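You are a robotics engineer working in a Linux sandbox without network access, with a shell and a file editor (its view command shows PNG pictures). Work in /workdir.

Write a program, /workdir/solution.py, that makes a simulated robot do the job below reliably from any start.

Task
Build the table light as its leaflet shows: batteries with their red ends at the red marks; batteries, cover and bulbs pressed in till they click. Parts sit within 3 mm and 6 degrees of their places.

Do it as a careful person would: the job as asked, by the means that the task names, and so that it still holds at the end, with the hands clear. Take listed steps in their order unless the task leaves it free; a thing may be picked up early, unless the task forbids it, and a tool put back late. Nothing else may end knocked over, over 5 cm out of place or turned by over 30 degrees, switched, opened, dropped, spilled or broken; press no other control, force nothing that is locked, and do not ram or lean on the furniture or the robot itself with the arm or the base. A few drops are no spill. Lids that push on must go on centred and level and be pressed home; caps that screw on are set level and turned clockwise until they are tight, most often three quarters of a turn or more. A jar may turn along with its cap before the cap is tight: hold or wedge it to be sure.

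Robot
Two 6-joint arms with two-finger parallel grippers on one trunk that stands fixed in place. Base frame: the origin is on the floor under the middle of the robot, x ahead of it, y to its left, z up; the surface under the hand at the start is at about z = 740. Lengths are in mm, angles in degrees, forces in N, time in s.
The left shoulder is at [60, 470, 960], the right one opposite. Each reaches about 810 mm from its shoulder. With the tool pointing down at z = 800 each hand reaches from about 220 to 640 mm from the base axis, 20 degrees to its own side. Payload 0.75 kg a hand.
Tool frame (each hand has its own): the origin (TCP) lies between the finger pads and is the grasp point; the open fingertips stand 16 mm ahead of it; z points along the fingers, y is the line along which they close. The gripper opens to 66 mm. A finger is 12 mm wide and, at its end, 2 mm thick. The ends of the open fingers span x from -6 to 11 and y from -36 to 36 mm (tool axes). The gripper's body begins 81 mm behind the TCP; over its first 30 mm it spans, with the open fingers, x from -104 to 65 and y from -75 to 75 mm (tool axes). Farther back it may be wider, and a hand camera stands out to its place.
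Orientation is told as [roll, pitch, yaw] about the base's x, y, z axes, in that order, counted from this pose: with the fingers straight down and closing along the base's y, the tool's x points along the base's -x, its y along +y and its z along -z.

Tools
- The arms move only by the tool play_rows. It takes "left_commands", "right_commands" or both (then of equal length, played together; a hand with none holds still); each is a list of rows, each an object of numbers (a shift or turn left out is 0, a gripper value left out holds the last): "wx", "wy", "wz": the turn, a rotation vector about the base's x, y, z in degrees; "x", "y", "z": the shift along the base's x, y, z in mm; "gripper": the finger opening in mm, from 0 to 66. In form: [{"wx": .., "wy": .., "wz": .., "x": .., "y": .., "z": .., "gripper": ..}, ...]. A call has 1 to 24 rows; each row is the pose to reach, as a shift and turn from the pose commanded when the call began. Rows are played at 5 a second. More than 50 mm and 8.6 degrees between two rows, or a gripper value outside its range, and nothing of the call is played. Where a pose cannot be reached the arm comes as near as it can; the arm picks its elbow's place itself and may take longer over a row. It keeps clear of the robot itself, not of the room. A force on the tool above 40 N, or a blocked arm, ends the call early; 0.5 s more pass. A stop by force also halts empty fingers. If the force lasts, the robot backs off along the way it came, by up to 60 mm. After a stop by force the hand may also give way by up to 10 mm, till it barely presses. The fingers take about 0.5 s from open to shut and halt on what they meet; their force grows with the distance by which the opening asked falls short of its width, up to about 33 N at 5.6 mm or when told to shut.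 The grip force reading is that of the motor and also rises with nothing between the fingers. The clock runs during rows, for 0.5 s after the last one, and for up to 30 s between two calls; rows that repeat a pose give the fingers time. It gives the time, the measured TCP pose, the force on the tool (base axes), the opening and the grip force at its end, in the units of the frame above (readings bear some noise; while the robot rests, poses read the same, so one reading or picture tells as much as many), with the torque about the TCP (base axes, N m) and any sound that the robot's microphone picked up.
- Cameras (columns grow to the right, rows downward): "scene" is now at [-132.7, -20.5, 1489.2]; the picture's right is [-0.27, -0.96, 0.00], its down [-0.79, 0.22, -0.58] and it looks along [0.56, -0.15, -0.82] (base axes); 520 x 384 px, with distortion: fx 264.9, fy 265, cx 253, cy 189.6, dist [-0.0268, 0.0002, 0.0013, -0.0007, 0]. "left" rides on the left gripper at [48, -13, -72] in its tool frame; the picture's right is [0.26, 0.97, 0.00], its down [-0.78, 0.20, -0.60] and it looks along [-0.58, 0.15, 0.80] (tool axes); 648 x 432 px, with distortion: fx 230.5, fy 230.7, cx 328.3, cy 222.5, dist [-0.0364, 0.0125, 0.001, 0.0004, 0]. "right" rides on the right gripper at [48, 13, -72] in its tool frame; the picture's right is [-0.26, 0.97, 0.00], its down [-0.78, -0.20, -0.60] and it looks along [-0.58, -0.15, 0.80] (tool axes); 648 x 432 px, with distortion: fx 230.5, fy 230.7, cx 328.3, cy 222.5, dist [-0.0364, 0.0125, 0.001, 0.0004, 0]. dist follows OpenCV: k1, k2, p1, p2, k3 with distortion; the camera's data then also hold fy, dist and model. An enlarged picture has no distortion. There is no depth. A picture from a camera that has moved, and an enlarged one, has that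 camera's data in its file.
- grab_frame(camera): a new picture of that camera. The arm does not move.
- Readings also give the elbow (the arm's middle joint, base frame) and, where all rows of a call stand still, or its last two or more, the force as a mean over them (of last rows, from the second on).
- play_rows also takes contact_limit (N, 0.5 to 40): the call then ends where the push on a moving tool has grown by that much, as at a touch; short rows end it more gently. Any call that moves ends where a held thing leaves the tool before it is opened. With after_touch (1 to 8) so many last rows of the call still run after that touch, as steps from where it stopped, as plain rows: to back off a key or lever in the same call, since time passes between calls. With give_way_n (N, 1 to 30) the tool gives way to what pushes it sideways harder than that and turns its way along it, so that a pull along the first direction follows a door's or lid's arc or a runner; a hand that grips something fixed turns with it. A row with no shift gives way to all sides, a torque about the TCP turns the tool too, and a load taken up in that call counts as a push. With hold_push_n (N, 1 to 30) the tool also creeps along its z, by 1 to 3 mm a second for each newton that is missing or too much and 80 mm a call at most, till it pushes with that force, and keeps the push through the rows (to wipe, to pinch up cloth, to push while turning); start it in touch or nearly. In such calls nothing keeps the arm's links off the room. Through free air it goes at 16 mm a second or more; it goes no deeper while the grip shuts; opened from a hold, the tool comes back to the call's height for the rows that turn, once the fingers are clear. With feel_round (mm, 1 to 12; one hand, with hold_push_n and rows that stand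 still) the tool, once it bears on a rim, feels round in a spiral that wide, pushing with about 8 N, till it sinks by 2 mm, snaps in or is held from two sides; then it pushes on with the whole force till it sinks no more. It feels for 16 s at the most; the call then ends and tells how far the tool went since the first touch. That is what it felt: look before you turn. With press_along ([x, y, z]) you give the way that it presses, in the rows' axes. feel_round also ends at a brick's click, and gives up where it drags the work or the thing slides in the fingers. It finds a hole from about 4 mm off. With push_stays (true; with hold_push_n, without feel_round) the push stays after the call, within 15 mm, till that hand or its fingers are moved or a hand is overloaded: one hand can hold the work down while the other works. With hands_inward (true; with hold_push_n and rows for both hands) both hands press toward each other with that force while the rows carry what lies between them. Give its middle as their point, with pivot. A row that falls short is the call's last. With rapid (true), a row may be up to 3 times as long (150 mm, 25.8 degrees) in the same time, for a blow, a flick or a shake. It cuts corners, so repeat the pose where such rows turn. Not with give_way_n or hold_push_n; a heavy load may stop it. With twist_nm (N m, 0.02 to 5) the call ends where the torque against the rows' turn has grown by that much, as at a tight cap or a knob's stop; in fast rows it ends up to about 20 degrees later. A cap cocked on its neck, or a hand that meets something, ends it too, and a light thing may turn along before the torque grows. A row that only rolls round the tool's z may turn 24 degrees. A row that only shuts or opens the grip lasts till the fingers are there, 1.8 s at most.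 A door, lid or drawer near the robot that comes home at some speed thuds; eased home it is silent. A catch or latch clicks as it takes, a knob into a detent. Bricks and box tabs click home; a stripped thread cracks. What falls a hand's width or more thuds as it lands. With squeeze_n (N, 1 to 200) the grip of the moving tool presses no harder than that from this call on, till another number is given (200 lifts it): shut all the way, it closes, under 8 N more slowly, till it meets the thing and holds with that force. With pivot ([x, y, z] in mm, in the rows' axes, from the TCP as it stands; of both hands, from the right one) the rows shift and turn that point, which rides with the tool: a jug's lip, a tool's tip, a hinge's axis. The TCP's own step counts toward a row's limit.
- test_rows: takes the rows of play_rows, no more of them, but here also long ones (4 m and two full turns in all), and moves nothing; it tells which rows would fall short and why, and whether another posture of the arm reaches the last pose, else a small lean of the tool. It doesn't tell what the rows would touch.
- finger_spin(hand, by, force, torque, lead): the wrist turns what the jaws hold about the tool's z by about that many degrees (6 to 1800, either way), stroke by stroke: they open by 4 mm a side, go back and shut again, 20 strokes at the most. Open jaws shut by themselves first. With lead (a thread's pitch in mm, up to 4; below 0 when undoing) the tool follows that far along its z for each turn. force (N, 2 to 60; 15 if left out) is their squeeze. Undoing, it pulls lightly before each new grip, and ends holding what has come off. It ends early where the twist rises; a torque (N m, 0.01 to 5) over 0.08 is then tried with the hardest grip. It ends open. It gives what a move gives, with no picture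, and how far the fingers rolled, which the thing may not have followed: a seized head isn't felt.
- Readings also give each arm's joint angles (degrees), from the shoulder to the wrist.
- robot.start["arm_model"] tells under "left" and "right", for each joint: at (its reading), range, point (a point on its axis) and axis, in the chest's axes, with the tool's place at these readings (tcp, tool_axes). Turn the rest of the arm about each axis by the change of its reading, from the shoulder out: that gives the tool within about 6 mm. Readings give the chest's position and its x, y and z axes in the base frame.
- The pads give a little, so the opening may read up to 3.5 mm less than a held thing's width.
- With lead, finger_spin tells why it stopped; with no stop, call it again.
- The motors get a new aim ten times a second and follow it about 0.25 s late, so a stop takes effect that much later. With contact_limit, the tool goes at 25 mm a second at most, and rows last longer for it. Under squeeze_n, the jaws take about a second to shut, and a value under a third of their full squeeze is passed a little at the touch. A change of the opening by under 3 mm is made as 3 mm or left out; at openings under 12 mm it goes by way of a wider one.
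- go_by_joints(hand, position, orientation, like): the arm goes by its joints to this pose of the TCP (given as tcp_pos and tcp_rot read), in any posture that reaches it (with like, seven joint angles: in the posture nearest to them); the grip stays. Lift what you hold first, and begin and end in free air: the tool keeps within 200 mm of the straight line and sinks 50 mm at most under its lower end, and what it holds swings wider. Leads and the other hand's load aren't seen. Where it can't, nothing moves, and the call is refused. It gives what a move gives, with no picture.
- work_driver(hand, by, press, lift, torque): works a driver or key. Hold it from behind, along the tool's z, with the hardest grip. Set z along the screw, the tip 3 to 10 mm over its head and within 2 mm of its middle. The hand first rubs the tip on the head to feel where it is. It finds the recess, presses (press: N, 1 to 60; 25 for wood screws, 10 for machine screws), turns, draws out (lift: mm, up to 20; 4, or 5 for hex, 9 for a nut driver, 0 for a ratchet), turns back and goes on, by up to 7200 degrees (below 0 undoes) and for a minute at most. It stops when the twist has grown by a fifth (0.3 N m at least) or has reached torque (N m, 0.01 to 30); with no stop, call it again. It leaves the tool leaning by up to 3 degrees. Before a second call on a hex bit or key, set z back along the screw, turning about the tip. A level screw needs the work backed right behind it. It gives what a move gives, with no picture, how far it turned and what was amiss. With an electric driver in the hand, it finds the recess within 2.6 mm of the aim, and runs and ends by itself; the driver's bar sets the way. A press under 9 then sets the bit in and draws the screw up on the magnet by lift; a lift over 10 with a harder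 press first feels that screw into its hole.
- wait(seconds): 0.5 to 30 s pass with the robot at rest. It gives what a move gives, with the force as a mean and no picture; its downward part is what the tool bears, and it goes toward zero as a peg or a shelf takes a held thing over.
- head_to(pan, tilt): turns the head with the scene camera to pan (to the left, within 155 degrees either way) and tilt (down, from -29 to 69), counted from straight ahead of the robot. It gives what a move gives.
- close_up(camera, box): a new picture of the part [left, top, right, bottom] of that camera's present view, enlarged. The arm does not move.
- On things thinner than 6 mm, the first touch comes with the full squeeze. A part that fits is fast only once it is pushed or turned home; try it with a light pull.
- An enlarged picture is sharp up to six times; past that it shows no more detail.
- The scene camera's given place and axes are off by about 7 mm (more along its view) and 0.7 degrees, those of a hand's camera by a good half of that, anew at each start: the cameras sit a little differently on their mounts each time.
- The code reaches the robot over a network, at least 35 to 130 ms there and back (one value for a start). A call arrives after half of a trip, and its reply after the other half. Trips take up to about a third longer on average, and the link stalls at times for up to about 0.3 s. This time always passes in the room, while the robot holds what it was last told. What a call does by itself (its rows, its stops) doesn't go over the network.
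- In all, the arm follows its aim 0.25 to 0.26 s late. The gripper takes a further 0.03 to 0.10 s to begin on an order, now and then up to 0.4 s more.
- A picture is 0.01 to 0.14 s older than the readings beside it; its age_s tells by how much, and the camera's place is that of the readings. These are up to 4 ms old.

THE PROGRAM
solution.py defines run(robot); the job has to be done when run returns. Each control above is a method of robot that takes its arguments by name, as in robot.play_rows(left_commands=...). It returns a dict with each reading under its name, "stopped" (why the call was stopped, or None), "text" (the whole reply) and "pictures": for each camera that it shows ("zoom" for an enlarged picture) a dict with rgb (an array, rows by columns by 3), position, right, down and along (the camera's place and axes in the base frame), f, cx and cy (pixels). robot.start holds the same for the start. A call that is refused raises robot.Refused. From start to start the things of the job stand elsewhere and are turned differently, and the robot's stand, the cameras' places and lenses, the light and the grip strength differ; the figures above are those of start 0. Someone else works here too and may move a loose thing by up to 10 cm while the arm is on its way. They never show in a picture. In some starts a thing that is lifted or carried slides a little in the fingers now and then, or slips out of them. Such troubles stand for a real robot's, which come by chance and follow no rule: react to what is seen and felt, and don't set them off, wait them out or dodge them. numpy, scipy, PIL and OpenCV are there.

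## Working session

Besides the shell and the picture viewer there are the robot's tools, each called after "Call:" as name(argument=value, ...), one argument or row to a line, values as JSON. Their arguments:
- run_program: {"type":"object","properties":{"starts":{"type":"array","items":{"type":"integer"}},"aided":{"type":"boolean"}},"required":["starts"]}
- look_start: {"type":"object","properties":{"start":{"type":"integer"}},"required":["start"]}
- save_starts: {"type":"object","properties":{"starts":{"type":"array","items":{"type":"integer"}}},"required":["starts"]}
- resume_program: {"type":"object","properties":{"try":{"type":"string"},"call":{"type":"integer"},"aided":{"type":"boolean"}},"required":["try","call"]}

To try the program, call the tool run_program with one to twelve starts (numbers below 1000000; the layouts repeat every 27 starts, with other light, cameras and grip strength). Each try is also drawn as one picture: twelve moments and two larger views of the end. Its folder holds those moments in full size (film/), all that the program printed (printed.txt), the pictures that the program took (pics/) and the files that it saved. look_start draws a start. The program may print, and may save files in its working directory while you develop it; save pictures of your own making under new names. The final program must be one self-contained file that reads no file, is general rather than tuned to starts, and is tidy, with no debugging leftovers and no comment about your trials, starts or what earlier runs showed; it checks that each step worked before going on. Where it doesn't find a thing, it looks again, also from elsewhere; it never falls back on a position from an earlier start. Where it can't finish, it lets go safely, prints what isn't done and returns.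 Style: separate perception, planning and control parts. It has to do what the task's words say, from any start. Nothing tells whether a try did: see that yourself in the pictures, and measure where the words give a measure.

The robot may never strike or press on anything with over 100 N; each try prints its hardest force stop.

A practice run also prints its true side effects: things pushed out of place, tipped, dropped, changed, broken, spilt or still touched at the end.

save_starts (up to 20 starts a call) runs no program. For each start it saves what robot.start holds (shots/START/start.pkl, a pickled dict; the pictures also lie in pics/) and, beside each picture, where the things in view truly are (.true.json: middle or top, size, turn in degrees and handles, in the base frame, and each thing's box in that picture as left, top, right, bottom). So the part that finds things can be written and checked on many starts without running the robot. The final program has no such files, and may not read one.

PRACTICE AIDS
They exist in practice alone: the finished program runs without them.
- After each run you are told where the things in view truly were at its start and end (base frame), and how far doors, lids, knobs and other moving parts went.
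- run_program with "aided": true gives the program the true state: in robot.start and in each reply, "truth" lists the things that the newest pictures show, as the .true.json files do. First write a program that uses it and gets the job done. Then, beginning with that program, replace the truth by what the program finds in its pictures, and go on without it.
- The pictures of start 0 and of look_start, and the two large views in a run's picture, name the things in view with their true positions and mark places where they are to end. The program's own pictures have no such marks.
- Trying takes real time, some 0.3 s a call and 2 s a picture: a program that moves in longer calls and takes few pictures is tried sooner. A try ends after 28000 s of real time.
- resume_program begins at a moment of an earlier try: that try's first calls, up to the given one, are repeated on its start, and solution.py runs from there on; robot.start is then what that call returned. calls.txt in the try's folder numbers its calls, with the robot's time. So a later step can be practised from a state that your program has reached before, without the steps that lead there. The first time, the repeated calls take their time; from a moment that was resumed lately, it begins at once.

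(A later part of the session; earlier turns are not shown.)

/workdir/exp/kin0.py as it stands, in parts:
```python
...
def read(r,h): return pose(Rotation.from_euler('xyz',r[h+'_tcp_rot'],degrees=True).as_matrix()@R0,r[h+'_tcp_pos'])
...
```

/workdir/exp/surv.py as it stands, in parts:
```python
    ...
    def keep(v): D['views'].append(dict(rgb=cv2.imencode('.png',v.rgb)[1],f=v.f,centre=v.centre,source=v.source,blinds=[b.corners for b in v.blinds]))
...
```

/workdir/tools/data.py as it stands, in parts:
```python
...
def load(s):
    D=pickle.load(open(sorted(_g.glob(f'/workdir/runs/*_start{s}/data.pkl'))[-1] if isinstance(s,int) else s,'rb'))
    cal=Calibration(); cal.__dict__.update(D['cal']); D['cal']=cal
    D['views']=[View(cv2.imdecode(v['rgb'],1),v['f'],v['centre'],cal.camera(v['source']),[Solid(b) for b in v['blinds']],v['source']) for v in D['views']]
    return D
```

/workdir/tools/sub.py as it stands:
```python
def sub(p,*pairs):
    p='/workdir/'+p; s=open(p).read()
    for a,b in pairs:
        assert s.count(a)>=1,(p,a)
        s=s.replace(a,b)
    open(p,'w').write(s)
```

```bash
cd /workdir; cat src/b_shapes.py src/c_things.py src/i_world.py
```

```text
# ======================================================================================
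# Shapes: what the things look like (edges to match) and what room they take (solids)
# ======================================================================================

# How the log colour changes on stepping over an edge into a thing. ANY has no set way.
ANY = (0.0, 0.0, 0.0)
DARK = (-0.33, -0.33, -0.33)
BRASS = (0.7, 0.7, -1.4)
TINT = {"red": (1.0, -0.8, -0.2), "yellow": (0.5, 0.5, -1.0), "green": (-1.0, 1.0, 0.0),
        "purple": (0.1, -1.0, 0.9), "blue": (-0.8, 0.0, 0.8)}
NO_EDGES = np.zeros((0, 12))


class Solid:
    """A convex body: its corners and the planes (n . x + d <= 0) that bound it."""

    def __init__(self, corners):
        hull = ConvexHull(corners)
        self.corners = np.asarray(corners, float)[hull.vertices]
        self.planes = np.unique(hull.equations.round(5), axis=0)

    @classmethod
    def box(cls, xs, ys, zs):
        return cls([(x, y, z) for x in xs for y in ys for z in zs])

    @classmethod
    def turned(cls, profile):
        turn = np.linspace(0, 2 * np.pi, 16, endpoint=False)
        return cls([(r * np.cos(a), r * np.sin(a), z) for z, r in profile for a in turn])

    def skin(self, step):
        """Points on the body's surface, about step apart, among them its corners."""
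        rows = [self.corners]
        for a, b, c in self.corners[ConvexHull(self.corners).simplices]:
            n = int(max(np.linalg.norm(b - a), np.linalg.norm(c - a), np.linalg.norm(c - b)) / step * 2) + 1
            i, j = np.triu_indices(n + 1)
            rows.append(a + (b - a) * i[:, None] / n + (c - a) * (1 - j[:, None] / n))
        points = np.vstack(rows)
        sides = (np.abs(points @ self.planes[:, :3].T + self.planes[:, 3]) < 0.01).sum(axis=1)
        points = points[np.argsort(-sides, kind="stable")]
        tree, free, kept = cKDTree(points), np.ones(len(points), bool), []
        for i in range(len(points)):
            if free[i] or i < len(self.corners):
                kept.append(i)
                free[tree.query_ball_point(points[i], 0.8 * step)] = False
        return points[kept]

    def met_at(self, points, eye, swell):
        """At what share of the way from the eye to each point the body, swollen by so many mm,
        is met; 1 if it is not."""
        start = eye @ self.planes[:, :3].T + self.planes[:, 3] - swell
        rate = (points - eye) @ self.planes[:, :3].T
        cross = -start / np.where(np.abs(rate) < 1e-9, 1e-9, rate)
        enter = np.maximum(np.where(rate <= -1e-9, cross, 0.0).max(axis=1), 0.0)
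        leave = np.minimum(np.where(rate > -1e-9, cross, 1.0).min(axis=1), 1.0)
        return np.where(enter < leave, enter, 1.0)

    def hides(self, points, eye, swell):
        return self.met_at(points, eye, swell) < 1


def outside_by(excess):
    """The signed distance to a body, from how far points exceed its bounds along each axis."""
    return np.linalg.norm(np.maximum(excess, 0), axis=-1) + np.minimum(excess.max(axis=-1), 0)


def line_edges(a, b, outward, tint, step):
    """Edge samples as rows: point, tangent, outward direction, tint."""
    a, b = np.array(a, float), np.array(b, float)
    n = max(2, int(np.linalg.norm(b - a) / step))
    share = (np.arange(n)[:, None] + 0.5) / n
    return np.c_[a + share * (b - a), np.tile(np.r_[unit(b - a), outward, tint], (n, 1))]


def circle_edges(centre, radius, tint, n):
    turn = (np.arange(n) + 0.5) * 2 * np.pi / n
    out = np.c_[np.cos(turn), np.sin(turn), np.zeros(n)]
    return np.c_[np.array(centre) + radius * out, np.cross(UP, out), out, np.tile(tint, (n, 1))]


def outline_edges(xs, ys, z, tint, step):
    (x0, x1), (y0, y1) = xs, ys
    sides = [((x0, y0), (x1, y0), (0, -1)), ((x0, y1), (x1, y1), (0, 1)),
             ((x0, y0), (x0, y1), (-1, 0)), ((x1, y0), (x1, y1), (1, 0))]
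    return np.vstack([line_edges((*a, z), (*b, z), (*o, 0), tint, step) for a, b, o in sides])


def box_silhouette(bounds, eye, tint, step, foot=True):
    """The edges of a box that part a face turned to the eye from one turned away."""
    rows = [NO_EDGES]
    for i, j, k in ((0, 1, 2), (0, 2, 1), (1, 2, 0)):
        for si, sj in ((0, 0), (0, 1), (1, 0), (1, 1)):
            seen_i = (eye[i] - bounds[i][si]) * (2 * si - 1) > 0
            seen_j = (eye[j] - bounds[j][sj]) * (2 * sj - 1) > 0
            if seen_i != seen_j and (foot or (j, sj) != (2, 0)):
                a, b, out = np.zeros((3, 3))
                a[i], a[j], a[k] = bounds[i][si], bounds[j][sj], bounds[k][0]
                b[i], b[j], b[k] = a[i], a[j], bounds[k][1]
                out[i], out[j] = 2 * si - 1, 2 * sj - 1
                rows.append(line_edges(a, b, out, tint, step))
    return np.vstack(rows)


def own_edges(rows, eye, solids, tints):
    """Drops the samples that a thing hides itself, and those with their own tint behind them."""
    for solid in solids:
        rows = rows[~solid.hides(rows[:, :3], eye, -0.15)]
    for solid, tint in zip(solids, tints):
        if any(tint):
            beyond = rows[:, :3] + 0.4 * rows[:, 6:9]
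            behind = solid.hides(beyond + 60 * unit(beyond - eye), eye, 0.0)
            rows = rows[~(behind & np.all(rows[:, 9:] == tint, axis=1))]
    return rows


class Blocks:
    """A thing of boxes with marks on them. A box is (xs, ys, zs, tint, step, foot);
    a plain one is (xs, ys, zs) and only takes room."""

    def __init__(self, boxes, marks=(), plain=()):
        self.boxes = boxes
        self.marks = np.vstack([NO_EDGES, *marks])
        self.bounds = np.array([box[:3] for box in (*boxes, *plain)], float)
        self.solids = [Solid.box(*bounds) for bounds in self.bounds]

    def distance(self, points):
        return np.min([outside_by(np.maximum(bounds[:, 0] - points, points - bounds[:, 1]))
                       for bounds in self.bounds], axis=0)

    def edges(self, eye):
        rows = np.vstack([NO_EDGES] + [box_silhouette(box[:3], eye, *box[3:]) for box in self.boxes])
        return np.vstack([own_edges(rows, eye, self.solids, [box[3] for box in self.boxes]),
                          own_edges(self.marks, eye, self.solids, [])])


class Turned:
    """A thing that is round about its z: pieces (profile of (z, radius), tint), and rings
    (z, radius, tint, way) where the colour changes; way points from the tint to the rest,
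    as (radial, axial)."""

    def __init__(self, pieces, rings=(), step=1.5):
        self.pieces, self.rings, self.step = pieces, rings, step
        self.solids = [Solid.turned(profile) for profile, _ in pieces]
        self.tints = [tint for _, tint in pieces]
        self.length = max(z for profile, _ in pieces for z, _ in profile)
        self.radius = max(r for profile, _ in pieces for _, r in profile)

    def distance(self, points):
        r, z = np.hypot(points[:, 0], points[:, 1]), points[:, 2]
        return np.min([outside_by(np.c_[r - max(radius for _, radius in profile),
                                        np.maximum(profile[0][0] - z, z - profile[-1][0])])
                       for profile, _ in self.pieces], axis=0)

    def edges(self, eye):
        off, rows = max(np.hypot(eye[0], eye[1]), 1e-6), []
        for profile, tint in self.pieces:
            outline = [(profile[0][0], 0.0), *profile, (profile[-1][0], 0.0)]
            normals = [unit([z1 - z0, r0 - r1]) for (z0, r0), (z1, r1) in zip(outline, outline[1:])]
            for i, (z, r) in enumerate(profile):
                ring = self._ring(z, r, tint, unit(normals[i] + normals[i + 1]))
                ahead = off * ring[:, 0] / r - r
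                seen = [n[0] * ahead + n[1] * (eye[2] - z) > 0 for n in normals[i:i + 2]]
                rows.append(ring[seen[0] != seen[1]])
            for (z0, r0), (z1, r1), n in zip(profile, profile[1:], normals[1:]):
                cos = (r0 - n[1] / n[0] * (eye[2] - z0)) / off
                if abs(cos) < 0.97 and z1 - z0 > 1.6:
                    for sin in np.array([-1, 1]) * np.sqrt(1 - cos * cos):
                        rows.append(line_edges((r0 * cos, r0 * sin, z0), (r1 * cos, r1 * sin, z1),
                                               (cos * n[0], sin * n[0], n[1]), tint, self.step))
        turned_eye = np.array([off, 0.0, eye[2]])
        marks = np.vstack([NO_EDGES] + [self._ring(*ring) for ring in self.rings])
        rows = np.vstack([own_edges(np.vstack(rows), turned_eye, self.solids, self.tints),
                          own_edges(marks, turned_eye, self.solids, [])])
        spin = np.array([[eye[0], eye[1], 0], [-eye[1], eye[0], 0], [0, 0, off]]) / off
        rows[:, :9] = (rows[:, :9].reshape(-1, 3) @ spin).reshape(-1, 9)
        return rows

    def _ring(self, z, r, tint, way):
        rows = circle_edges((0, 0, z), r, tint, max(8, int(2 * np.pi * r / self.step)))
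        rows[:, 6:9] = way[0] * rows[:, 6:9] + way[1] * UP
        return rows


CAUTION = {"stem": (2.0, 1.5), "leaflet": (3.0, 2.0), "mat": (-1.5, 0.3), "tray": (-1.0, 0.4), "base": (0.0, 0.3)}


class Thing:
    """A shape at a pose T. Berth is the room that has to stay round it; care, how much it
    matters to leave more; credit, how surely it is there; refusals, how often it would not click
    in seats of each rank."""

    def __init__(self, name, shape, T, berth=None, care=None):
        self.name, self.shape, self.T = name, shape, T
        usual = CAUTION.get(name, (0.6, 0.5))
        self.berth, self.care = (usual[0] if berth is None else berth), (usual[1] if care is None else care)
        corners = np.vstack([solid.corners for solid in shape.solids])
        self.middle = (corners.min(axis=0) + corners.max(axis=0)) / 2
        self.reach = np.linalg.norm(corners - self.middle, axis=1).max()
        self.corners, self.credit, self.refusals = corners, 1.0, Counter()

    @property
    def centre(self):
        return apply(self.T, self.middle)

    def distance(self, points):
        return self.shape.distance(apply(inv(self.T), points))


# ======================================================================================
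# The kit, as measured on the things themselves (mm, each in its own frame)
# ======================================================================================

TABLE_Z = 740.0
MAT_TOP = 8.0
MAT_TINT = (-0.9, -0.1, 1.0)
WOOD_TINT = (0.9, 0.1, -1.0)

BOARD_TOP = 30.0
HOLES = [np.array([50.0 * i, 28.0, BOARD_TOP]) for i in range(-2, 3)]
HOLDER_Y = -27.0
BAYS = [np.array([x, HOLDER_Y, 39.4]) for x in (-28.45, 28.45)]
BATTERY_WITH_NUB = 50.2
RED_MARKS = [np.array([x, HOLDER_Y, 42.0]) for x in (-1.5, 55.4)]
PEG = 18.0
PIN = 8.0
KIT_STEMS = (60.0, 60.0, 80.0, 80.0, 100.0)
DISH_BELOW_TOP = 15.0
RACK_HOLES = [np.array([x, y, 27.0]) for x, y in
              ((-115, -72), (-115, 0), (-115, 72), (-50, -36), (-50, 36))]
SMALL_RACK_HOLES = [np.array([30.0, 44.0 * i, 17.0]) for i in range(-2, 3)]


def base_shape(covered):
    boxes = [((-125, 125), (-55, 55), (0, BOARD_TOP), ANY, 6, False)]
    marks = [circle_edges(hole, 9.2, BRASS, 24) for hole in HOLES]
    marks += [circle_edges(hole - 0.1 * UP, 6.3, DARK, 24) for hole in HOLES]
    if covered:
        bounds = COVER.bounds[0] + [[0], [HOLDER_Y], [BOARD_TOP]]
        return Blocks(boxes + [(*bounds, DARK, 2.5, True)], marks)
    across = (HOLDER_Y - 10.65, HOLDER_Y + 10.65)
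    cheeks = [(xs, across, (32.4, 38.9)) for xs in ((-56, -41.8), (-15.3, 15.3), (41.8, 56))]
    walls = [(xs, across, (32.4, 41.5)) for xs in ((-56.85, -53.9), (-3, 3), (53.9, 56.85))]
    boxes += [((-60, 60), (HOLDER_Y - 11, HOLDER_Y + 11), (BOARD_TOP, 32.4), DARK, 2.5, True)]
    boxes += [(*bounds, DARK, 2.5, False) for bounds in cheeks + walls]
    marks += [outline_edges((x - 1.5, x + 1.5), (y - 7.1, y + 7.1), z, TINT["red"], 2)
              for x, y, z in RED_MARKS]
    return Blocks(boxes, marks)


def tray_shape():
    """The mat that carries the two racks and the battery cradles."""
    boxes = [((-170, 170), (-125, 125), (0, MAT_TOP), MAT_TINT, 8, False),
             ((-140, -25), (-105, 105), (MAT_TOP, 27), WOOD_TINT, 6, True),
             ((15, 45), (-105, 105), (MAT_TOP, 17), WOOD_TINT, 6, True)]
    marks = [circle_edges(hole, 6.6, DARK, 16) for hole in RACK_HOLES]
    marks += [circle_edges(hole, 3.6, DARK, 14) for hole in SMALL_RACK_HOLES]
    cradles = [((88, 112), (y - 2.5, y + 2.5), (MAT_TOP, 19)) for y in (-66, -34, 34, 66)]
    return Blocks(boxes, marks, cradles)


def stem_shape(length):
    top = length
    return Turned([([(0, 4.3), (1.8, 5.8), (PEG, 5.8)], BRASS),
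                   ([(PEG, 7.4), (top - 18, 7.4)], BRASS),
                   ([(top - 18, 19.5), (top - 15, 19.5)], ANY),
                   ([(top - 15, 15.4), (top - 10.9, 15.4), (top - 8.1, 13.2)], DARK),
                   ([(top - 8.1, 7.0), (top, 7.0)], DARK)],
                  [(top - 0.1, 3.8, DARK, (1, 0))], step=1.8)


def shade_shape(colour):
    return Turned([([(0, 18.75), (40, 18.75)], TINT[colour])], [(39.9, 15.9, DARK, (1, 0))], step=2.2)


COVER = Blocks([((-63.5, 63.5), (-14.5, 14.5), (0, 21.2), DARK, 2.0, True)])
BASE = base_shape(covered=False)
COVERED_BASE = base_shape(covered=True)
TRAY = tray_shape()
MAT = Blocks([((-170, 170), (-125, 125), (0, MAT_TOP), MAT_TINT, 8, False)])
LEAFLET = Blocks([((0, 3), (-210, 210), (0, 297), MAT_TINT, 10, True)])
LEAFLET_LEAN = pose(rot((0, 30, 0)))
STEMS = {length: stem_shape(length) for length in sorted(set(KIT_STEMS))}
SHADES = {colour: shade_shape(colour) for colour in TINT}
BULB = Turned([([(0, 1.9), (1.5, 3.0), (PIN, 3.0)], ANY),
               ([(PIN, 6.35), (17.2, 6.35)], DARK),
               ([(17.2, 6.0), (21.1, 7.52), (28.1, 7.52), (34, 5.55), (37.9, 2.55), (39.1, 0.4)], ANY)],
              step=1.0)
BATTERY = Turned([([(0, 7.0), (35.55, 7.0)], TINT["blue"]), ([(35.55, 7.0), (48.75, 7.0)], TINT["red"])],
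                 [(35.55, 7.0, (0.8, 0.0, -0.8), (0, -1))], step=1.2)


# ======================================================================================
# The bench as it is known
# ======================================================================================

class Seat:
    """A part's place on the base. Coming down, the part meets its guide at entry mm above it and
    may meet other things from clear mm on; it sits on the base, or on the part in another seat.
    Seats of a higher rank are tried first."""

    def __init__(self, name, shape, T, entry, clear=None, clicks=False, on=None, tolerance=0.45, rank=0):
        self.name, self.shape, self.T, self.clicks, self.on, self.rank = name, shape, T, clicks, on, rank
        self.entry, self.clear, self.tolerance = entry, clear or entry, tolerance
        self.part, self.mute = None, False  # what is in it, and whether that failed to click


def building_steps(colours, lengths):
    """The leaflet's steps in their order, each a list of seats."""
    batteries = [Seat("battery", BATTERY, on_axis(bay - (BATTERY_WITH_NUB / 2, 0, 0), (1, 0, 0)), 9.0, clicks=True)
                 for bay in BAYS]
    cover = Seat("cover", COVER, pose(p=(0, HOLDER_Y, BOARD_TOP)), 12.0, clear=17.0, clicks=True)
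    stems = [Seat("stem", STEMS[length], pose(p=hole - PEG * UP), PEG) for hole, length in zip(HOLES, lengths)]
    tops = [shifted(stem.T, stem.shape.length * UP) for stem in stems]
    bulbs = [Seat("bulb", BULB, shifted(top, -PIN * UP), PIN, clicks=True, on=stem, rank=stem.shape.length)
             for top, stem in zip(tops, stems)]
    shades = [Seat(colour + " shade", SHADES[colour], shifted(top, (1 - DISH_BELOW_TOP) * UP), 6.0,
                   clear=DISH_BELOW_TOP + BULB.length - PIN, on=stem, tolerance=0.9)
              for colour, top, stem in zip(colours, tops, stems)]
    return [batteries, [cover], stems, bulbs, shades]


class Bench:
    """What is known to be where."""

    def __init__(self, base, tray, mat, leaflet):
        self.base, self.tray, self.mat, self.leaflet = base, tray, mat, leaflet
        self.parts, self.clutter, self.seats = [], [], []

    @property
    def loose(self):
        return [part for part in self.parts if all(seat.part is not part for seat in self.seats)]

    @property
    def riders(self):
        return [part for part in self.parts if part not in self.loose]

    def free_seats(self, part):
        return [seat for seat in self.seats if seat.part is None and seat.shape is part.shape]

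    def seats_for(self, part):
        """The free seats in which the part is to be tried next."""
        turns = {seat: (part.refusals[seat.rank], -seat.rank) for seat in self.free_seats(part)}
        return [seat for seat in turns if turns[seat] == min(turns.values())]

    def has_choice(self, part, seat):
        """Whether a seat of another rank is free in which the part has not been tried."""
        return any(other.rank != seat.rank and not part.refusals[other.rank] for other in self.free_seats(part))

    def move_base(self, T):
        self.base.T = flat_pose(*flat_place(T))
        for seat in self.seats:
            if seat.part:
                seat.part.T = self.base.T @ seat.T

    def seat(self, part, seat):
        seat.part, part.T = part, self.base.T @ seat.T
        if seat.name == "cover":
            self.base.shape = COVERED_BASE
            self.parts = self.loose

    def forget(self, part):
        self.parts = [other for other in self.parts if other is not part]
        for seat in self.seats:
            if seat.part is part:
                seat.part = None

    def settle(self, part, eye=None):
        """Sets a part that is seen just over or under what it rests on onto that. Where it was seen
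        from an eye, half of the gap is blamed on the range; gives the rest."""
        corners = apply(part.T, part.corners)
        over = (corners[:, 2] - self.floor(corners)).min()
        over = over / 2 if abs(over) < 5 else 0.0
        sight = UP if eye is None else unit(eye - part.centre)
        part.T = shifted(part.T, -over * (UP + sight / max(sight[2], 0.6)))
        return over

    def missing(self):
        """How many parts of each kind are needed and not known."""
        names = [seat.name for seat in self.seats if seat.part is None]
        loose = [part.name for part in self.loose]
        return {name: names.count(name) - loose.count(name) for name in names
                if names.count(name) > loose.count(name)}

    def holds(self, point):
        """Whether a part could have got to that point."""
        return self.mat.centre[1] - 260 < point[1] < self.tray.centre[1] + 320 and on_bench(point)

    def sight_blockers(self, but=None):
        return [thing for thing in (self.base, self.tray, *self.parts) if thing is not but]

    def obstacles(self, but=None):
        return [TABLE, TRUNK, self.mat, self.leaflet, *self.clutter, *self.sight_blockers(but)]

    def floor(self, points):
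        """The height of the table, or of the mat, rack or base on it, at each point."""
        height = np.zeros(points.shape[:-1])
        for thing in (self.mat, self.tray, self.base):
            local = apply(inv(thing.T), points)[..., :2]
            for xs, ys, zs in thing.shape.bounds:
                over = np.all((local > (xs[0], ys[0])) & (local < (xs[1], ys[1])), axis=-1)
                height = np.maximum(height, over * zs[1])
        return TABLE_Z + height

    def swatches(self):
        """Points all over the bench, and the colours that they have when they are bare."""
        lo, hi = self.mat.centre - 170, self.tray.centre + 170
        points = np.array([(x, y, 0.0) for x in np.arange(lo[0], hi[0], 12) for y in np.arange(lo[1], hi[1], 12)])
        points[:, 2] = self.floor(points)
        known = {0: PAINTS["wood"][0], MAT_TOP: PAINTS["mat"][0], BOARD_TOP: PAINTS["walnut"][0]}
        colours = np.array([known.get(z - TABLE_Z, (1.05, 0.87, 0.62)) for z in points[:, 2]])
        return points, colours
```

```bash
cd /workdir; cat src/d_arm.py; cat exp/dog.py; cat tools/show.py; cat exp/keep.py | head -50; ls runs | tail -30
```

```text
# ======================================================================================
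# The arms and grippers: geometry (six joint angles q, in degrees)
# ======================================================================================

SIDE = {"left": -1.0, "right": 1.0}
SHOULDER = {hand: np.array([60.0, -470.0 * side, 960.0]) for hand, side in SIDE.items()}
UPPER_ARM = np.array([59.55, 0.0, 300.0])
FOREARM = 300.0
WRIST_TO_TCP = 199.7
TOOL_DOWN = np.diag([-1.0, 1.0, -1.0])
FINGERTIP = 16.0
FULL_OPENING = 66.0

# The wrist is kept bent one way, so that no path crosses its singularity.
JOINT_LOW = np.array([-120.0, -95.0, 22.0, -168.0, 14.0, -168.0])
JOINT_HIGH = np.array([120.0, 70.5, 165.0, 168.0, 120.0, 168.0])
PARKED = np.array([-50.0, -25.0, 110.0, 0.0, 95.0, 0.0])
READY = np.array([20.0, -15.0, 88.0, 0.0, 95.0, 0.0])


def about(axis, angles):
    """Rotation matrices about x, y or z (0, 1, 2) for an array of angles."""
    angles = np.radians(np.asarray(angles, float))
    i, j = (axis + 1) % 3, (axis + 2) % 3
    R = np.zeros(angles.shape + (3, 3))
    R[..., axis, axis] = 1
    R[..., i, i] = R[..., j, j] = np.cos(angles)
    R[..., j, i] = np.sin(angles)
    R[..., i, j] = -R[..., j, i]
    return R


def links(hand, q):
    """The elbow, the wrist, the six joint axes and the tool's pose."""
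    side, q = SIDE[hand], np.moveaxis(np.asarray(q, float), -1, 0)
    waist = about(2, side * q[0])
    elbow = SHOULDER[hand] + waist @ about(1, q[1]) @ UPPER_ARM
    forearm = waist @ about(1, q[1] + q[2]) @ about(2, side * q[3])
    wrist = elbow + FOREARM * forearm[..., 2]
    tool = forearm @ about(1, q[4]) @ about(2, side * q[5])
    axes = [side * waist[..., 2], waist[..., 1], waist[..., 1],
            side * forearm[..., 2], forearm[..., 1], side * tool[..., 2]]
    return elbow, wrist, axes, pose(tool, wrist + WRIST_TO_TCP * tool[..., 2])


def forward(hand, q):
    return links(hand, q)[3]


def jacobian(hand, q, point):
    """The twist (mm, degrees) of a point that rides on the tool, for a degree of each joint."""
    elbow, wrist, axes, _ = links(hand, q)
    pivots = np.array([SHOULDER[hand], SHOULDER[hand], elbow, wrist, wrist, wrist])
    return np.c_[np.radians(np.cross(axes, point - pivots)), axes].T


def inverse(hand, T):
    """The joint angles for tool poses; a pose beyond reach gives a straight elbow."""
    side, R = SIDE[hand], T[..., :3, :3]
    x, y, z = np.moveaxis(T[..., :3, 3] - WRIST_TO_TCP * R[..., 2] - SHOULDER[hand], -1, 0)
    upper, crank = np.linalg.norm(UPPER_ARM), np.arctan2(UPPER_ARM[0], UPPER_ARM[2])
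    span = np.sqrt(x * x + y * y + z * z)
    bend = np.arccos(np.clip((span ** 2 - upper ** 2 - FOREARM ** 2) / (2 * upper * FOREARM), -1, 1))
    lift = np.arctan2(FOREARM * np.sin(bend), upper + FOREARM * np.cos(bend))
    waist, shoulder, elbow = np.degrees(
        [np.arctan2(y, x), np.arctan2(np.hypot(x, y), z) - lift - crank, bend + crank])
    M = np.swapaxes(about(2, waist) @ about(1, shoulder + elbow), -1, -2) @ R
    roll, pitch, spin = np.degrees([np.arctan2(M[..., 1, 2], M[..., 0, 2]),
                                    np.arccos(np.clip(M[..., 2, 2], -1, 1)),
                                    np.arctan2(M[..., 2, 1], -M[..., 2, 0])])
    return np.stack([side * waist, shoulder, elbow, side * roll, pitch, side * spin], axis=-1)


def joint_room(q):
    """How many degrees the posture is from its nearest limit; below 0 it cannot be taken."""
    return np.minimum(q - JOINT_LOW, JOINT_HIGH - q).min(axis=-1)


def sharpened(hand, q, T):
    """The joint angles near q that give the tool pose T, which is read more finely than they."""
    near = forward(hand, q)
    J = jacobian(hand, q, near[:3, 3])
    return q + np.linalg.solve(J.T @ J + 0.3 * np.eye(6), J.T @ twist_between(near, T))


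def read_posture(reply, hand):
    R = Rotation.from_euler("xyz", reply[hand + "_tcp_rot"], degrees=True).as_matrix() @ TOOL_DOWN
    q = np.delete(np.array(reply[hand + "_joint angles"], float), 2)
    return sharpened(hand, q, pose(R, reply[hand + "_tcp_pos"]))


# A finger's cross sections: z, half its width about PAD_X, and its inner and outer face beyond
# the opening.
PAD_X = 3.5
FINGER = [(16, 5.0, 0.0, 2.3), (4, 9.2, 0.0, 7.6), (-30, 21.5, 3.7, 23.5), (-48, 28.5, 5.2, 28.5),
          (-71, 20.5, 7.0, 28.5)]
HAND_BOXES = [((-25, 18), (-76, 76), (-98, -71)), ((-44, 26), (-22, 22), (-215, -97)),
              ((-120, -42), (-24, 24), (-142, -96)), ((15, 64), (-36, 36), (-100, -68))]


def finger_solid(sections, swell=0.0):
    """The finger on the +y side of a shut gripper, between some of its cross sections."""
    return Solid([(PAD_X + x * (half + swell), y, z + swell) for z, half, inner, outer in sections
                  for x in (-1, 1) for y in (inner - swell, outer + swell)])


FINGER_SKIN = np.vstack([finger_solid(FINGER[:2]).skin(3.5), finger_solid(FINGER[1:]).skin(10)])
HAND_CORNERS = np.vstack([Solid.box(*box).corners for box in HAND_BOXES])
HAND_SKIN = np.vstack([Solid.box(*box).skin(16) for box in HAND_BOXES])


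def jaws_shape():
    """The outline of the open fingers' ends, as the hand's camera sees it."""
    outer = [(14.6, 15.15, -14), (10.47, 6.8, 6), (8.41, 2.56, 16)]
    inner = [(8.41, 0, 16), (-1.31, 0, 16), (-4.89, 0.98, 6), (-11.97, 2.94, -14)]
    marks = []
    for side in (-1, 1):
        for line, outward in ((outer, (1, side, 0.3)), (inner, (-0.5, -side, 0.5))):
            line = (np.array(line) + [0, FULL_OPENING / 2, 0]) * [1, side, 1]
            marks += [line_edges(a, b, unit(outward), DARK, 0.8) for a, b in zip(line, line[1:])]
    return Blocks([], marks, [((3, 4), (0, 1), (8, 9))])


JAWS = jaws_shape()


def gripper_skin(opening):
    """Points all over a gripper, in its tool frame, at one opening or at each of many."""
    finger = FINGER_SKIN + np.multiply.outer(opening, [[0, 0.5, 0]])
    hand = np.broadcast_to(HAND_SKIN, np.shape(opening) + HAND_SKIN.shape)
    return np.concatenate([finger, finger * [1, -1, 1], hand], axis=-2)


def finger_blinds(mount, opening):
    """The fingers, a little swollen, as bodies in the frame of the hand's camera."""
    finger = finger_solid(FINGER, swell=1.2).corners + [0, opening / 2, 0]
    return [Solid(apply(inv(mount), finger * [1, side, 1])) for side in (-1, 1)]


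import os,pickle,io,time as _time
_N=dict(n=0,calls=0,t=0.)
np.set_printoptions(precision=2,suppress=True,linewidth=250)
def _fmt(v):
    if isinstance(v,np.ndarray): return '['+' '.join(f'{x:.1f}'.replace('.0','') if abs(x)>20 else f'{x:.1f}' for x in v.ravel())+']'
    return f'{v:.2f}' if isinstance(v,(float,np.floating)) else str(v)
def _pack(o):
    f=io.BytesIO(); names={id(v):k for k,v in globals().items() if isinstance(v,(type,Thing,Blocks,Turned)) and getattr(v,'__module__',__name__)==Thing.__module__}
    names.update({id(v):f'STEMS[{k}]' for k,v in STEMS.items()}); names.update({id(v):f'SHADES["{k}"]' for k,v in SHADES.items()})
    class P(pickle.Pickler):
        def persistent_id(s,x):
            if isinstance(x,_Rec): return '_N["robot"]'
            return names.get(id(x))
        def reducer_override(s,x):
            if type(x) is View: return View,(x.rgb,x.f,x.centre,x.T,x.blinds,x.source)
            return NotImplemented
    P(f).dump(o); return f.getvalue()
def _unpack(fn):
    class U(pickle.Unpickler):
        def persistent_load(s,k): return eval(k,globals())
    return U(open(fn,'rb')).load()
def note(tag,view=None,things=(),others=(),**d):
    _N['n']+=1; n=_N['n']
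    if tag=='TROUBLE' and 'no click here' not in d['why']:
        _N['bad']=_N.get('bad',0)+1
        if _N['bad']>MAXBAD: open('log.txt','a').write(f"GIVE UP {d}\n"); raise KeyboardInterrupt('too many troubles')
    if tag[0]=='~':
        with open('dbg/data.pkl','ab') as f: pickle.dump((n,tag,d),f)
        return
    with open('log.txt','a') as f: print(f"{n} c{_N['calls']} {_N['t']:.0f}s {tag} "+' '.join(f'{k}={_fmt(v)}' for k,v in d.items() if not isinstance(v,str) or v),file=f)
    if view is not None: open(f'dbg/{n:04d}_{tag}.pkl','wb').write(_pack(dict(view=view,things=list(things),others=list(others),d=d)))
def checkpoint(b): open(f"dbg/state_{_N['calls']}.pkl",'wb').write(_pack(b))
class _Rec:
    def __init__(s,r): s._r=r; s.start=r.start; s.Refused=r.Refused
    def __getattr__(s,k):
        f=getattr(s._r,k)
        def g(**a):
            r=f(**a); _N['calls']+=1; _N['t']=r.get('time',_N['t'])
            if k!='close_up':
                with open('dbg/calls.pkl','ab') as h: pickle.dump((_N['calls'],k,a,{x:y for x,y in r.items() if x not in('pictures','truth')}),h)
            if r.get('stopped'): note('STOP',why=r['stopped'],text=r['text'])
            return r
        return g
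_run=run
def run(robot):
    import signal,threading,sys; os.makedirs('dbg',exist_ok=True)
    def boom(*a): raise TimeoutError('watchdog')
    try: signal.signal(signal.SIGALRM,boom); signal.alarm(LIMIT)
    except Exception as e: print('no alarm',e)
    def die(): print('watchdog kill'); sys.stdout.flush(); os._exit(3)
    t=threading.Timer(LIMIT+30,die); t.daemon=True; t.start(); _N['robot']=robot=_Rec(robot)
    try:
        if RESUME:
            b=_unpack(RESUME); _N['calls']=int(RESUME.split('_')[-1][:-4]); resume(b)
        else: _run(robot)
    except KeyboardInterrupt as e: print(e)
    finally: t.cancel(); signal.alarm(0)
def resume(b):
    if not hasattr(b,'bench'):
        b.bench=b.scout.bench; b.planner.base_weighed=None
        for a in b.crew.arms: a.misses=[]; a.astray=False
        for s in b.bench.seats: s.tolerance=.9 if 'shade' in s.name else .45
    for t in [*b.bench.parts,b.bench.base]:
        t.__dict__.setdefault('refusals',Counter())
    for s in b.bench.seats: s.rank=s.on.shape.length if s.name=='bulb' else 0
    for s in b.bench.seats: s.__dict__.setdefault('mute',False)
    try: b.build()
    except Trouble as t: print('Stopped',t)
    b.finish()
"""show.py RUN n1 n2 ...: overlays of noted views -> v/a.png"""
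exec(open('/workdir/tools/lib.py').read())
def unpack(fn):
    class U(pickle.Unpickler):
        def persistent_load(s,k): return None if k.startswith('_N') else eval(k,globals())
    return U(open(fn,'rb')).load()
def rundir(r): return (_g.glob(f"/workdir/runs/{r}")+_g.glob(f"/workdir/runs/{r}".replace("_","_start"))+_g.glob(f"/workdir/runs/{r}*"))[0]
def noted(r,n): return unpack(_g.glob(f'{rundir(r)}/dbg/{int(n):04d}_*.pkl')[0])
if __name__=='__main__':
    ims=[]; r=sys.argv[1]; W=int(os.environ.get('W',500))
    for n in sys.argv[2:]:
        if '_' in n: r=n; continue
        D=noted(r,n); v=D['view']; v.rgb=np.clip((v.rgb/255.)**.75*265,0,255).astype(np.uint8)
        im=draw(v,[] if os.environ.get('RAW') else [visible_edges(v,t.shape,t.T,[o for o in D['others'] if o.name!=t.name or t.name=='stem' and np.linalg.norm(o.centre-t.centre)>15]) for t in D['things']],W/v.size[0]); cv2.putText(im,n,(3,14),0,.5,(0,0,255),1); ims.append(im)
    sheet(ims,min(len(ims),max(1,1500//W)))
def stream(fn):
    with open(fn,'rb') as f:
        while True:
            try: yield pickle.load(f)
            except EOFError: return
def _run(robot):
    import time
    crew=Crew(robot); rng=np.random.default_rng(1); out=[]; t0=time.time()
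    for arm in crew.arms: arm.reset_to(PARKED)
    for arm in crew.arms[::-1]:
        side=-SIDE[arm.hand]; q0=np.array([0.,10,110,0,60,0]); arm.reset_to(q0); origin=forward(arm.hand,q0); n=0
        for k in range(60000):
            if n>(700 if side<0 else 150) or time.time()-t0>600: break
            R=rot(rng.uniform(0,65)*about(2,rng.uniform(0,360))[0])@about(2,rng.uniform(0,360))@TOOL_DOWN
            T=pose(R,(rng.uniform(190,330),side*rng.uniform(60,580),rng.choice([rng.uniform(755,830),rng.uniform(755,1000)])))
            q=inverse(arm.hand,T)
            if joint_room(q)<1 or arm_gaps(arm,q[None],66.,[TRUNK,TABLE]).min()<-8: continue
            way=in_steps(arm.hand,[q0,q],100,20)[1:]
            if len(way)>24: continue
            rows=[dict(zip(("x","y","z","wx","wy","wz"),twist_between(origin,X).tolist())) for X in forward(arm.hand,way)]
            try: r=robot._r.test_rows(**{arm.hand+'_commands':rows})
            except robot.Refused as e: out.append((arm.hand,way,'REFUSED '+str(e))); continue
            n+=1; out.append((arm.hand,way,r['text']))
        arm.reset_to(PARKED)
    pickle.dump(out,open('keep.pkl','wb')); print(len(out))
016_start8
017_start8
018_start8
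019_start8
020_start8
021_start8
022_start8
023_start8
024_start8
025_start8
026_start8
027_start1
027_start12
027_start15
027_start20
027_start3
027_start7
028_start0
028_start10
028_start11
028_start13
028_start14
028_start16
028_start17
028_start18
028_start19
028_start2
028_start21
028_start4
029_start14
```

```bash
cd /workdir; ls runs/029_start14; cat tools/lib.py; cat tools/sub.py; cat > /tmp/k.py <<'E'
exec(open('/workdir/tools/lib.py').read())
out=pickle.load(open('/workdir/runs/029_start14/keep.pkl','rb'))
print(len(out)); 
import collections
print(collections.Counter(re.sub(r'[-\d.]+','#',t)[:200] for _,_,t in out).most_common(8)) if 're' in globals() else None
for h,w,t in out[:400]:
    if 'short' in t and 'no row' not in t.lower(): print(h,len(w),t[:300]); break
E
sed -i '1i import re' /tmp/k.py; python3 /tmp/k.py
```

```text
calls.txt
dbg
film
film.png
keep.pkl
pics
printed.txt
solution.py
import glob as _g,pickle,sys,json,time,os
for _f in sorted(_g.glob('/workdir/src/*.py')): exec(compile(open(_f).read(),_f,'exec'))
note=lambda *a,**k:None
np.set_printoptions(precision=2,suppress=True,linewidth=170)
sys.path.insert(0,'/workdir/tools')
def draw(view,rows_list,scale=1,box=None):
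    im=cv2.resize(view.rgb[...,::-1],None,fx=scale,fy=scale,interpolation=cv2.INTER_CUBIC)
    for rows,c in zip(rows_list,[(0,255,0),(255,255,0),(255,0,255),(0,255,255)]*19):
        if len(rows):
            for p in view.project(rows[:,:3]):
                if np.abs(p).max()<1e4: cv2.circle(im,tuple((((p+.5)*scale-.5)*16).astype(int).tolist()),10,c,-1,cv2.LINE_AA,4)
    if box is not None: x0,y0,x1,y1=(np.maximum(np.array(box),0)*scale).astype(int); im=im[y0:y1,x0:x1]
    return im
def sheet(ims,cols,fn='/workdir/v/a.png'):
    H=max(i.shape[0] for i in ims);W=max(i.shape[1] for i in ims)
    ims=[np.pad(i,((0,H-i.shape[0]),(0,W-i.shape[1]),(0,0))) for i in ims]
    while len(ims)%cols: ims.append(np.zeros_like(ims[0]))
    cv2.imwrite(fn,np.vstack([np.hstack(ims[i:i+cols]) for i in range(0,len(ims),cols)]))
def mkview(p):
    U,_,V=np.linalg.svd(np.c_[p['right'],p['down'],p['along']])
    return View(p['rgb'],p['f'],(p['cx'],p['cy']),pose(U@V,p['position']))
def crop(v,rows,c,mm,px=300):
    z=px/(mm*v.scale(c)); M=np.c_[z*np.eye(2),px/2-z*v.project(c)]; im=cv2.warpAffine(np.clip((v.rgb[...,::-1]/255.)**.7*270,0,255).astype(np.uint8),M,(px,px),flags=cv2.INTER_CUBIC)
    if len(rows):
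      for q in v.project(rows[:,:3]): cv2.circle(im,tuple(((M@np.r_[q,1])*16).astype(int).tolist()),14,(0,255,0),-1,cv2.LINE_AA,4)
    return im
def sub(p,*pairs):
    p='/workdir/'+p; s=open(p).read()
    for a,b in pairs:
        assert s.count(a)>=1,(p,a)
        s=s.replace(a,b)
    open(p,'w').write(s)
852
[('every row is in reach', 758), ('right hand would fall short: row # (row #: joint # at its end (# is at the shoulder); short by # mm and # degrees; another posture of the arm reaches the last pose)', 31), ('right hand would fall short: row #, # (row #: joint # at its end (# is at the shoulder); short by # mm and # degrees; another posture of the arm reaches the last pose)', 21), ('right hand would fall short: row #, #, # (row #: joint # at its end (# is at the shoulder); short by # mm and # degrees; another posture of the arm reaches the last pose)', 10), ('left hand would fall short: row #, # (row #: joint # at its end (# is at the shoulder); short by # mm and # degrees; another posture of the arm reaches the last pose)', 7), ("right hand would fall short: row # (row #: the arm would meet the robot's body; short by # mm and # degrees; no clear posture reaches the last pose from here; it does with the tool turned by [#, #, #]", 5), ('left hand would fall short: row #, #, # (row #: joint # at its end (# is at the shoulder); short by # mm and # degrees; another posture of the arm reaches the last pose)', 4), ('left hand would fall short: row # (row #: joint # at its end (# is at the shoulder); short by # mm and # degrees; another posture of the arm reaches the last pose)', 4)]
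right 3 right hand would fall short: row 3 (row 3: the arm would meet the robot's body; short by 5.0 mm and 1.0 degrees; no clear posture reaches the last pose from here; it does with the tool turned by [-5.0, 13.0, -5.0] degrees about the base axes)
```

```bash
cd /workdir; for s in 0; do grep -vE " (held|guide|close|tour|fingers|loose) " runs/028_start$s/log.txt | cut -c1-175 | head -150; done
```

```text
1 c13 6s wide 
2 c14 6s leaflet reading=(('red', 'yellow', 'green', 'purple', 'blue'), [60.0, 80.0, 100.0, 80.0, 60.0])
48 c45 67s search missing={}
51 c47 96s dragfrom share=0.85 d=[0.2 -0.0 1.0 0.1 -0.0 -0.0] at=[514.7 -181.3 163.1] to=[402 -106.8 178.1]
56 c52 102s grip miss=[-0.8 0.3 -3.0 0.1 0.6 -1.0] width=21.70 f=[-6.0 -4.4 3.9] ff=33.00
57 c53 106s dragged off=[13.3 -13.1 -2.7 -0.2 -0.3 -1.9] f=[7.6 3.0 -2.7] w=22.00
58 c67 116s base share=0.88 place=[412.7 -116.4 176.7]
61 c69 120s dragfrom share=0.95 d=[0.7 -0.1 0.2 0.1 0.2 -0.0] at=[413.4 -116.6 176.7] to=[402 -106.8 176.7]
72 c79 131s grip miss=[-0.3 -0.4 3.7 1.6 0.4 1.3] width=31.90 f=[-0.8 3.0 -0.1] ff=0.00
74 c93 139s base share=0.89 place=[412.7 -116.5 176.7]
77 c95 144s dragfrom share=0.90 d=[1.1 0.2 -0.2 0.3 0.1 0.0] at=[413.4 -116.6 176.7] to=[402 -106.8 176.7]
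82 c100 151s grip miss=[0.6 -0.6 0.2 0.5 -0.2 1.1] width=21.70 f=[-0.3 1.7 2.4] ff=33.10
83 c101 154s dragged off=[4.3 0.2 0.2 -0.1 -0.5 0.0] f=[4.6 -10.0 -1.1] w=21.70
84 c115 163s base share=0.88 place=[404 -107 176.1]
85 c115 163s MOVE part=bulb at=[586 194 756] arm=left cost=6.84 to=[533 93 754] seat=False
89 c117 175s inspect d=[-1.0 -0.2 -0.2 0.9 -0.6 1.5] over=1.19 grip=[-69.3 -69.3 69.3] w=39.10 open=45.10 cost=7.15
101 c129 189s grip miss=[1.8 1.3 1.4 -0.2 -0.8 0.0] width=38.10 f=[3.6 0.3 2.8] ff=10.10
117 c148 217s MOVE part=stem at=[637 -11.0 770] arm=right cost=1.30 to=[353 -217 745] seat=False
121 c151 233s inspect d=[1.1 -0.8 -0.0 -0.2 0.7 -0.0] over=0.06 grip=[0.0 -50 0.0] w=39.00 open=51.00 cost=1.47
133 c162 246s grip miss=[1.4 0.6 5.4 -0.1 -0.1 0.7] width=50.80 f=[-8.0 -7.6 2.6] ff=0.10
135 c164 249s MOVE part=stem at=[638 -12.0 770] arm=right cost=1.93 to=[353 -217 745] seat=False
139 c166 261s inspect d=[-0.0 0.9 0.1 0.1 -0.2 0.0] over=0.19 grip=[0.0 -57 0.0] w=39.00 open=51.00 cost=1.84
150 c177 274s grip miss=[-1.1 0.3 -0.1 -0.1 0.5 0.1] width=37.50 f=[3.1 1.6 0.0] ff=32.80
159 c189 292s MOVE part=bulb at=[382 -24 748] arm=right cost=2.06 to=[463 -247 746] seat=False
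163 c191 302s inspect d=[0.7 0.7 -0.3 0.4 -1.7 1.0] over=0.40 grip=[69.3 -69.3 -69.3] w=39.10 open=51.10 cost=2.14
170 c198 311s grip miss=[-0.5 -0.7 0.4 -0.3 0.3 -0.8] width=38.10 f=[-0.4 -0.5 3.4] ff=10.10
181 c212 337s dragfrom share=0.83 d=[1.3 0.3 1.0 0.2 -0.1 0.1] at=[404.6 -107.1 176.1] to=[402 -86.8 176.1]
188 c219 345s grip miss=[0.0 -0.9 -0.8 0.1 -0.2 1.2] width=21.70 f=[2.9 -5.3 -1.4] ff=33.10
189 c220 348s dragged off=[-4.0 -4.5 -0.7 -0.2 0.0 -0.6] f=[3.0 -12.1 1.2] w=21.70
190 c234 358s base share=0.88 place=[395.1 -91.1 175.2]
191 c234 358s MOVE part=stem at=[571 142 778] arm=left cost=0.16 to=[338 40 749] seat=False
195 c236 371s inspect d=[-1.7 1.2 0.6 -0.4 0.4 0.0] over=0.00 grip=[0.0 -25 0.0] w=39.00 open=51.00 cost=0.22
202 c243 379s grip miss=[2.0 -1.4 1.4 0.4 -0.2 0.4] width=37.50 f=[-2.3 2.4 1.8] ff=32.70
217 c253 393s lined miss=[-0.2 0.1 21.3 0.3 0.2 -0.3] f=[-1.0 2.1 -1.6] q=[49.9 38.5 82.9 26 54.8 -87.9]
219 c255 395s enter N=3.00 miss=[0.7 0.4 12.8 0.5 0.2 -0.6] f=[-3.7 4.7 1.2] click=0
220 c256 397s press N=3.00 miss=[1.8 -0.4 1.0 0.4 -0.1 -0.5] f=[-1.5 2.3 5.5] click=0 w=37.50
224 c258 398s seated off=[1.4 -1.0 1.0 -0.1 0.2 0.0] home=True f=[-0.7 1.1 1.3]
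228 c261 401s stayed off=[1.7 -0.7 0.6 -0.1 -0.4 -0.0]
229 c272 412s base share=0.88 place=[395.2 -91.1 175.2]
254 c289 436s search missing={} doubtful=stem[ 373. -238.]0.45
258 c291 447s search missing={} doubtful=stem[ 373. -237.]0.47
259 c302 460s base share=0.89 place=[395.1 -91.9 175.2]
284 c319 484s search missing={} doubtful=stem[ 373. -238.]0.50 yellow[ 267. -342.]0.55
```

View /workdir/runs/028_start0/film.png

```text
The path /workdir/runs/028_start0/film.png does not exist. Please provide a valid path.
```

```bash
cd /workdir; cat runs/028_start0/printed.txt; ls runs/028_start0/dbg | tr '\n' ' ' | cut -c1-1500; cat tools/ps.sh tools/plansim.py; ls /tmp/bench*
```

```text
the fingers met something on the way down
the fingers met something on the way down
Stopped: no way is found to bring a battery to its place
Not done: battery, battery, cover, stem, stem, stem, stem, stem, bulb, bulb, bulb, bulb, bulb, red shade, yellow shade, green shade, purple shade, blue shade
0001_wide.pkl 0002_leaflet.pkl 0005_tour.pkl 0008_fingers.pkl 0011_fingers.pkl 0014_tour.pkl 0017_tour.pkl 0020_tour.pkl 0023_tour.pkl 0026_tour.pkl 0029_fingers.pkl 0032_fingers.pkl 0035_tour.pkl 0038_tour.pkl 0041_tour.pkl 0044_tour.pkl 0047_tour.pkl 0051_dragfrom.pkl 0061_dragfrom.pkl 0077_dragfrom.pkl 0103_held.pkl 0106_held.pkl 0172_held.pkl 0175_held.pkl 0181_dragfrom.pkl 0204_held.pkl 0207_held.pkl 0210_held.pkl 0222_held.pkl 0232_tour.pkl 0235_tour.pkl 0238_tour.pkl 0241_tour.pkl 0244_tour.pkl 0247_tour.pkl 0250_tour.pkl 0253_tour.pkl 0257_tour.pkl 0262_tour.pkl 0265_tour.pkl 0268_tour.pkl 0271_tour.pkl 0274_tour.pkl 0277_tour.pkl 0280_tour.pkl 0283_tour.pkl calls.pkl data.pkl 
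#!/bin/bash
# plansim on many starts, two at a time
cd /workdir; printf '%s\n' "$@" | timeout 570 xargs -P2 -I{} sh -c 'OMP_NUM_THREADS=1 python3 tools/plansim.py {} > /tmp/ps{}.txt 2>&1'; for s in "$@"; do cat /tmp/ps$s.txt | grep -v '^ *$'; done
"""kinematic walk through the whole job on saved benches"""
exec(open('/workdir/tools/lib.py').read())
class A:
    def __init__(s,h): s.hand,s.offsets,s.q,s.misses=h,np.zeros(6),READY,[]
    def tool_at(s,q): return forward(s.hand,q)
    def posture_for(s,T): return inverse(s.hand,T)
def bench(s):
    b=pickle.load(open(f'/tmp/bench{s}.pkl','rb'))
    for t in b.parts+[b.base,b.tray,b.mat,b.leaflet]: t.berth,t.care=CAUTION.get(t.name,(.6,.5))
    for p in b.parts:
        c=apply(p.T,p.corners); g=(c[:,2]-b.floor(c)).min()
        if abs(g)<3.5: p.T=shifted(p.T,-g*UP)
    for p in b.parts: p.shape={'battery':BATTERY,'bulb':BULB,'cover':COVER}.get(p.name) or (STEMS[p.shape.length] if p.name=='stem' else SHADES[p.name.split()[0]])
    return b
def why(P,p,free):
    b=P.bench; g=grips_for(p); th=b.obstacles(but=p); o=f'\n      {p.name} {p.centre.round()} axis {p.T[:3,2].round(2)} '
    for a in P.arms:
        tools=levelled(p.shape,p.T)@spins(p.shape,10)@np.array([x.T for x in g])[:,None]; k=np.isfinite(pose_costs(a,tools,0.))
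        pt=np.isfinite(np.min([P.puts(a,p,P.spot_of(x)).costs for x in free if x.shape is p.shape],axis=0))
        if k.any():
            w=np.array([x.width+3 for x in g])[np.nonzero(k)[0]]
            room=np.min([arm_gaps(a,a.posture_for(shifted(tools[k],h*way_in(tools[k]))),w,th) for h in(0,11,25,45)],axis=0); i=room.min(axis=1).argmax()
            o+=f"{a.hand}: ik{k.sum()} {th[room[i].argmin()].name} {room[i].min():.1f} pick {np.flatnonzero(np.isfinite(P.picks(a,p).costs))}"
        o+=f" {a.hand[0]}put {pt.sum()}; "
    return o+f'rest {len(P.resting_spots(p))}\n   '
for s in map(int,sys.argv[1:] if __name__=='__main__' else ()):
    b=bench(s); steps=building_steps(list(SHADES),[60.,80.,100.,80.,60.]); b.seats=sum(steps,[]); P=Planner([A(h) for h in SIDE],b); t0=time.time()
    out=[f'{s}: {flat_place(b.base.T).round()} c{P.base_cost(b.base.T[None],b.seats)[0]:.0f}']
    for k in range(3):
        d=P.best_drag(2.5)
        if not d: break
        b.move_base(d[2][-1]); out.append(f'drag {d[0].hand[0]} {flat_place(b.base.T).round()} c{P.base_cost(b.base.T[None],b.seats)[0]:.0f}')
    for step in steps:
        for n in range(16):
            free=[x for x in step if not x.part and not(x.on and not x.on.part)]; parts=[p for p in b.loose if any(x.shape is p.shape for x in free)]
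            if not parts: break
            m=P.next_move(free) or P.next_move(free,2.5); tag=''
            if not m and n<len(step)+5: m=next((x for x in map(P.clearing_move,P.in_the_way(parts)) if x),None); tag='CLEAR'
            if not m: out.append('!!'+''.join(why(P,p,free) for p in parts)); break
            if not m.spot.seat and not tag: tag='>'
            if tag or m.cost>3 or os.environ.get('ALL'): out.append(f'{tag}{m.part.name[:3]}{m.arm.hand[0].upper()}{m.cost:.1f}'+'e'*int(abs(m.grip.T[2,1])>.9)+'h'*(not m.spot.seat and m.spot.guide is not None))
            m.part.T=m.spot.T
            if m.spot.seat: m.spot.seat.part=m.part
    print(' '.join(out),f'{time.time()-t0:.0f}s',flush=True)
/tmp/bench0.pkl
/tmp/bench1.pkl
/tmp/bench10.pkl
/tmp/bench11.pkl
/tmp/bench13.pkl
/tmp/bench2.pkl
/tmp/bench3.pkl
/tmp/bench4.pkl
/tmp/bench5.pkl
/tmp/bench6.pkl
/tmp/bench7.pkl
/tmp/bench8.pkl
/tmp/bench9.pkl
```

```bash
cd /workdir; W=750 RAW=1 python3 tools/show.py 028_0 262 265 268 271; ls runs/028_start0 runs/028_start0/*/ | head -40
```

```text
runs/028_start0:
calls.txt
dbg
log.txt
printed.txt
solution.py

runs/028_start0/dbg/:
0001_wide.pkl
0002_leaflet.pkl
0005_tour.pkl
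0008_fingers.pkl
0011_fingers.pkl
0014_tour.pkl
0017_tour.pkl
0020_tour.pkl
0023_tour.pkl
0026_tour.pkl
0029_fingers.pkl
0032_fingers.pkl
0035_tour.pkl
0038_tour.pkl
0041_tour.pkl
0044_tour.pkl
0047_tour.pkl
0051_dragfrom.pkl
0061_dragfrom.pkl
0077_dragfrom.pkl
0103_held.pkl
0106_held.pkl
0172_held.pkl
0175_held.pkl
0181_dragfrom.pkl
0204_held.pkl
0207_held.pkl
0210_held.pkl
0222_held.pkl
0232_tour.pkl
0235_tour.pkl
0238_tour.pkl
```

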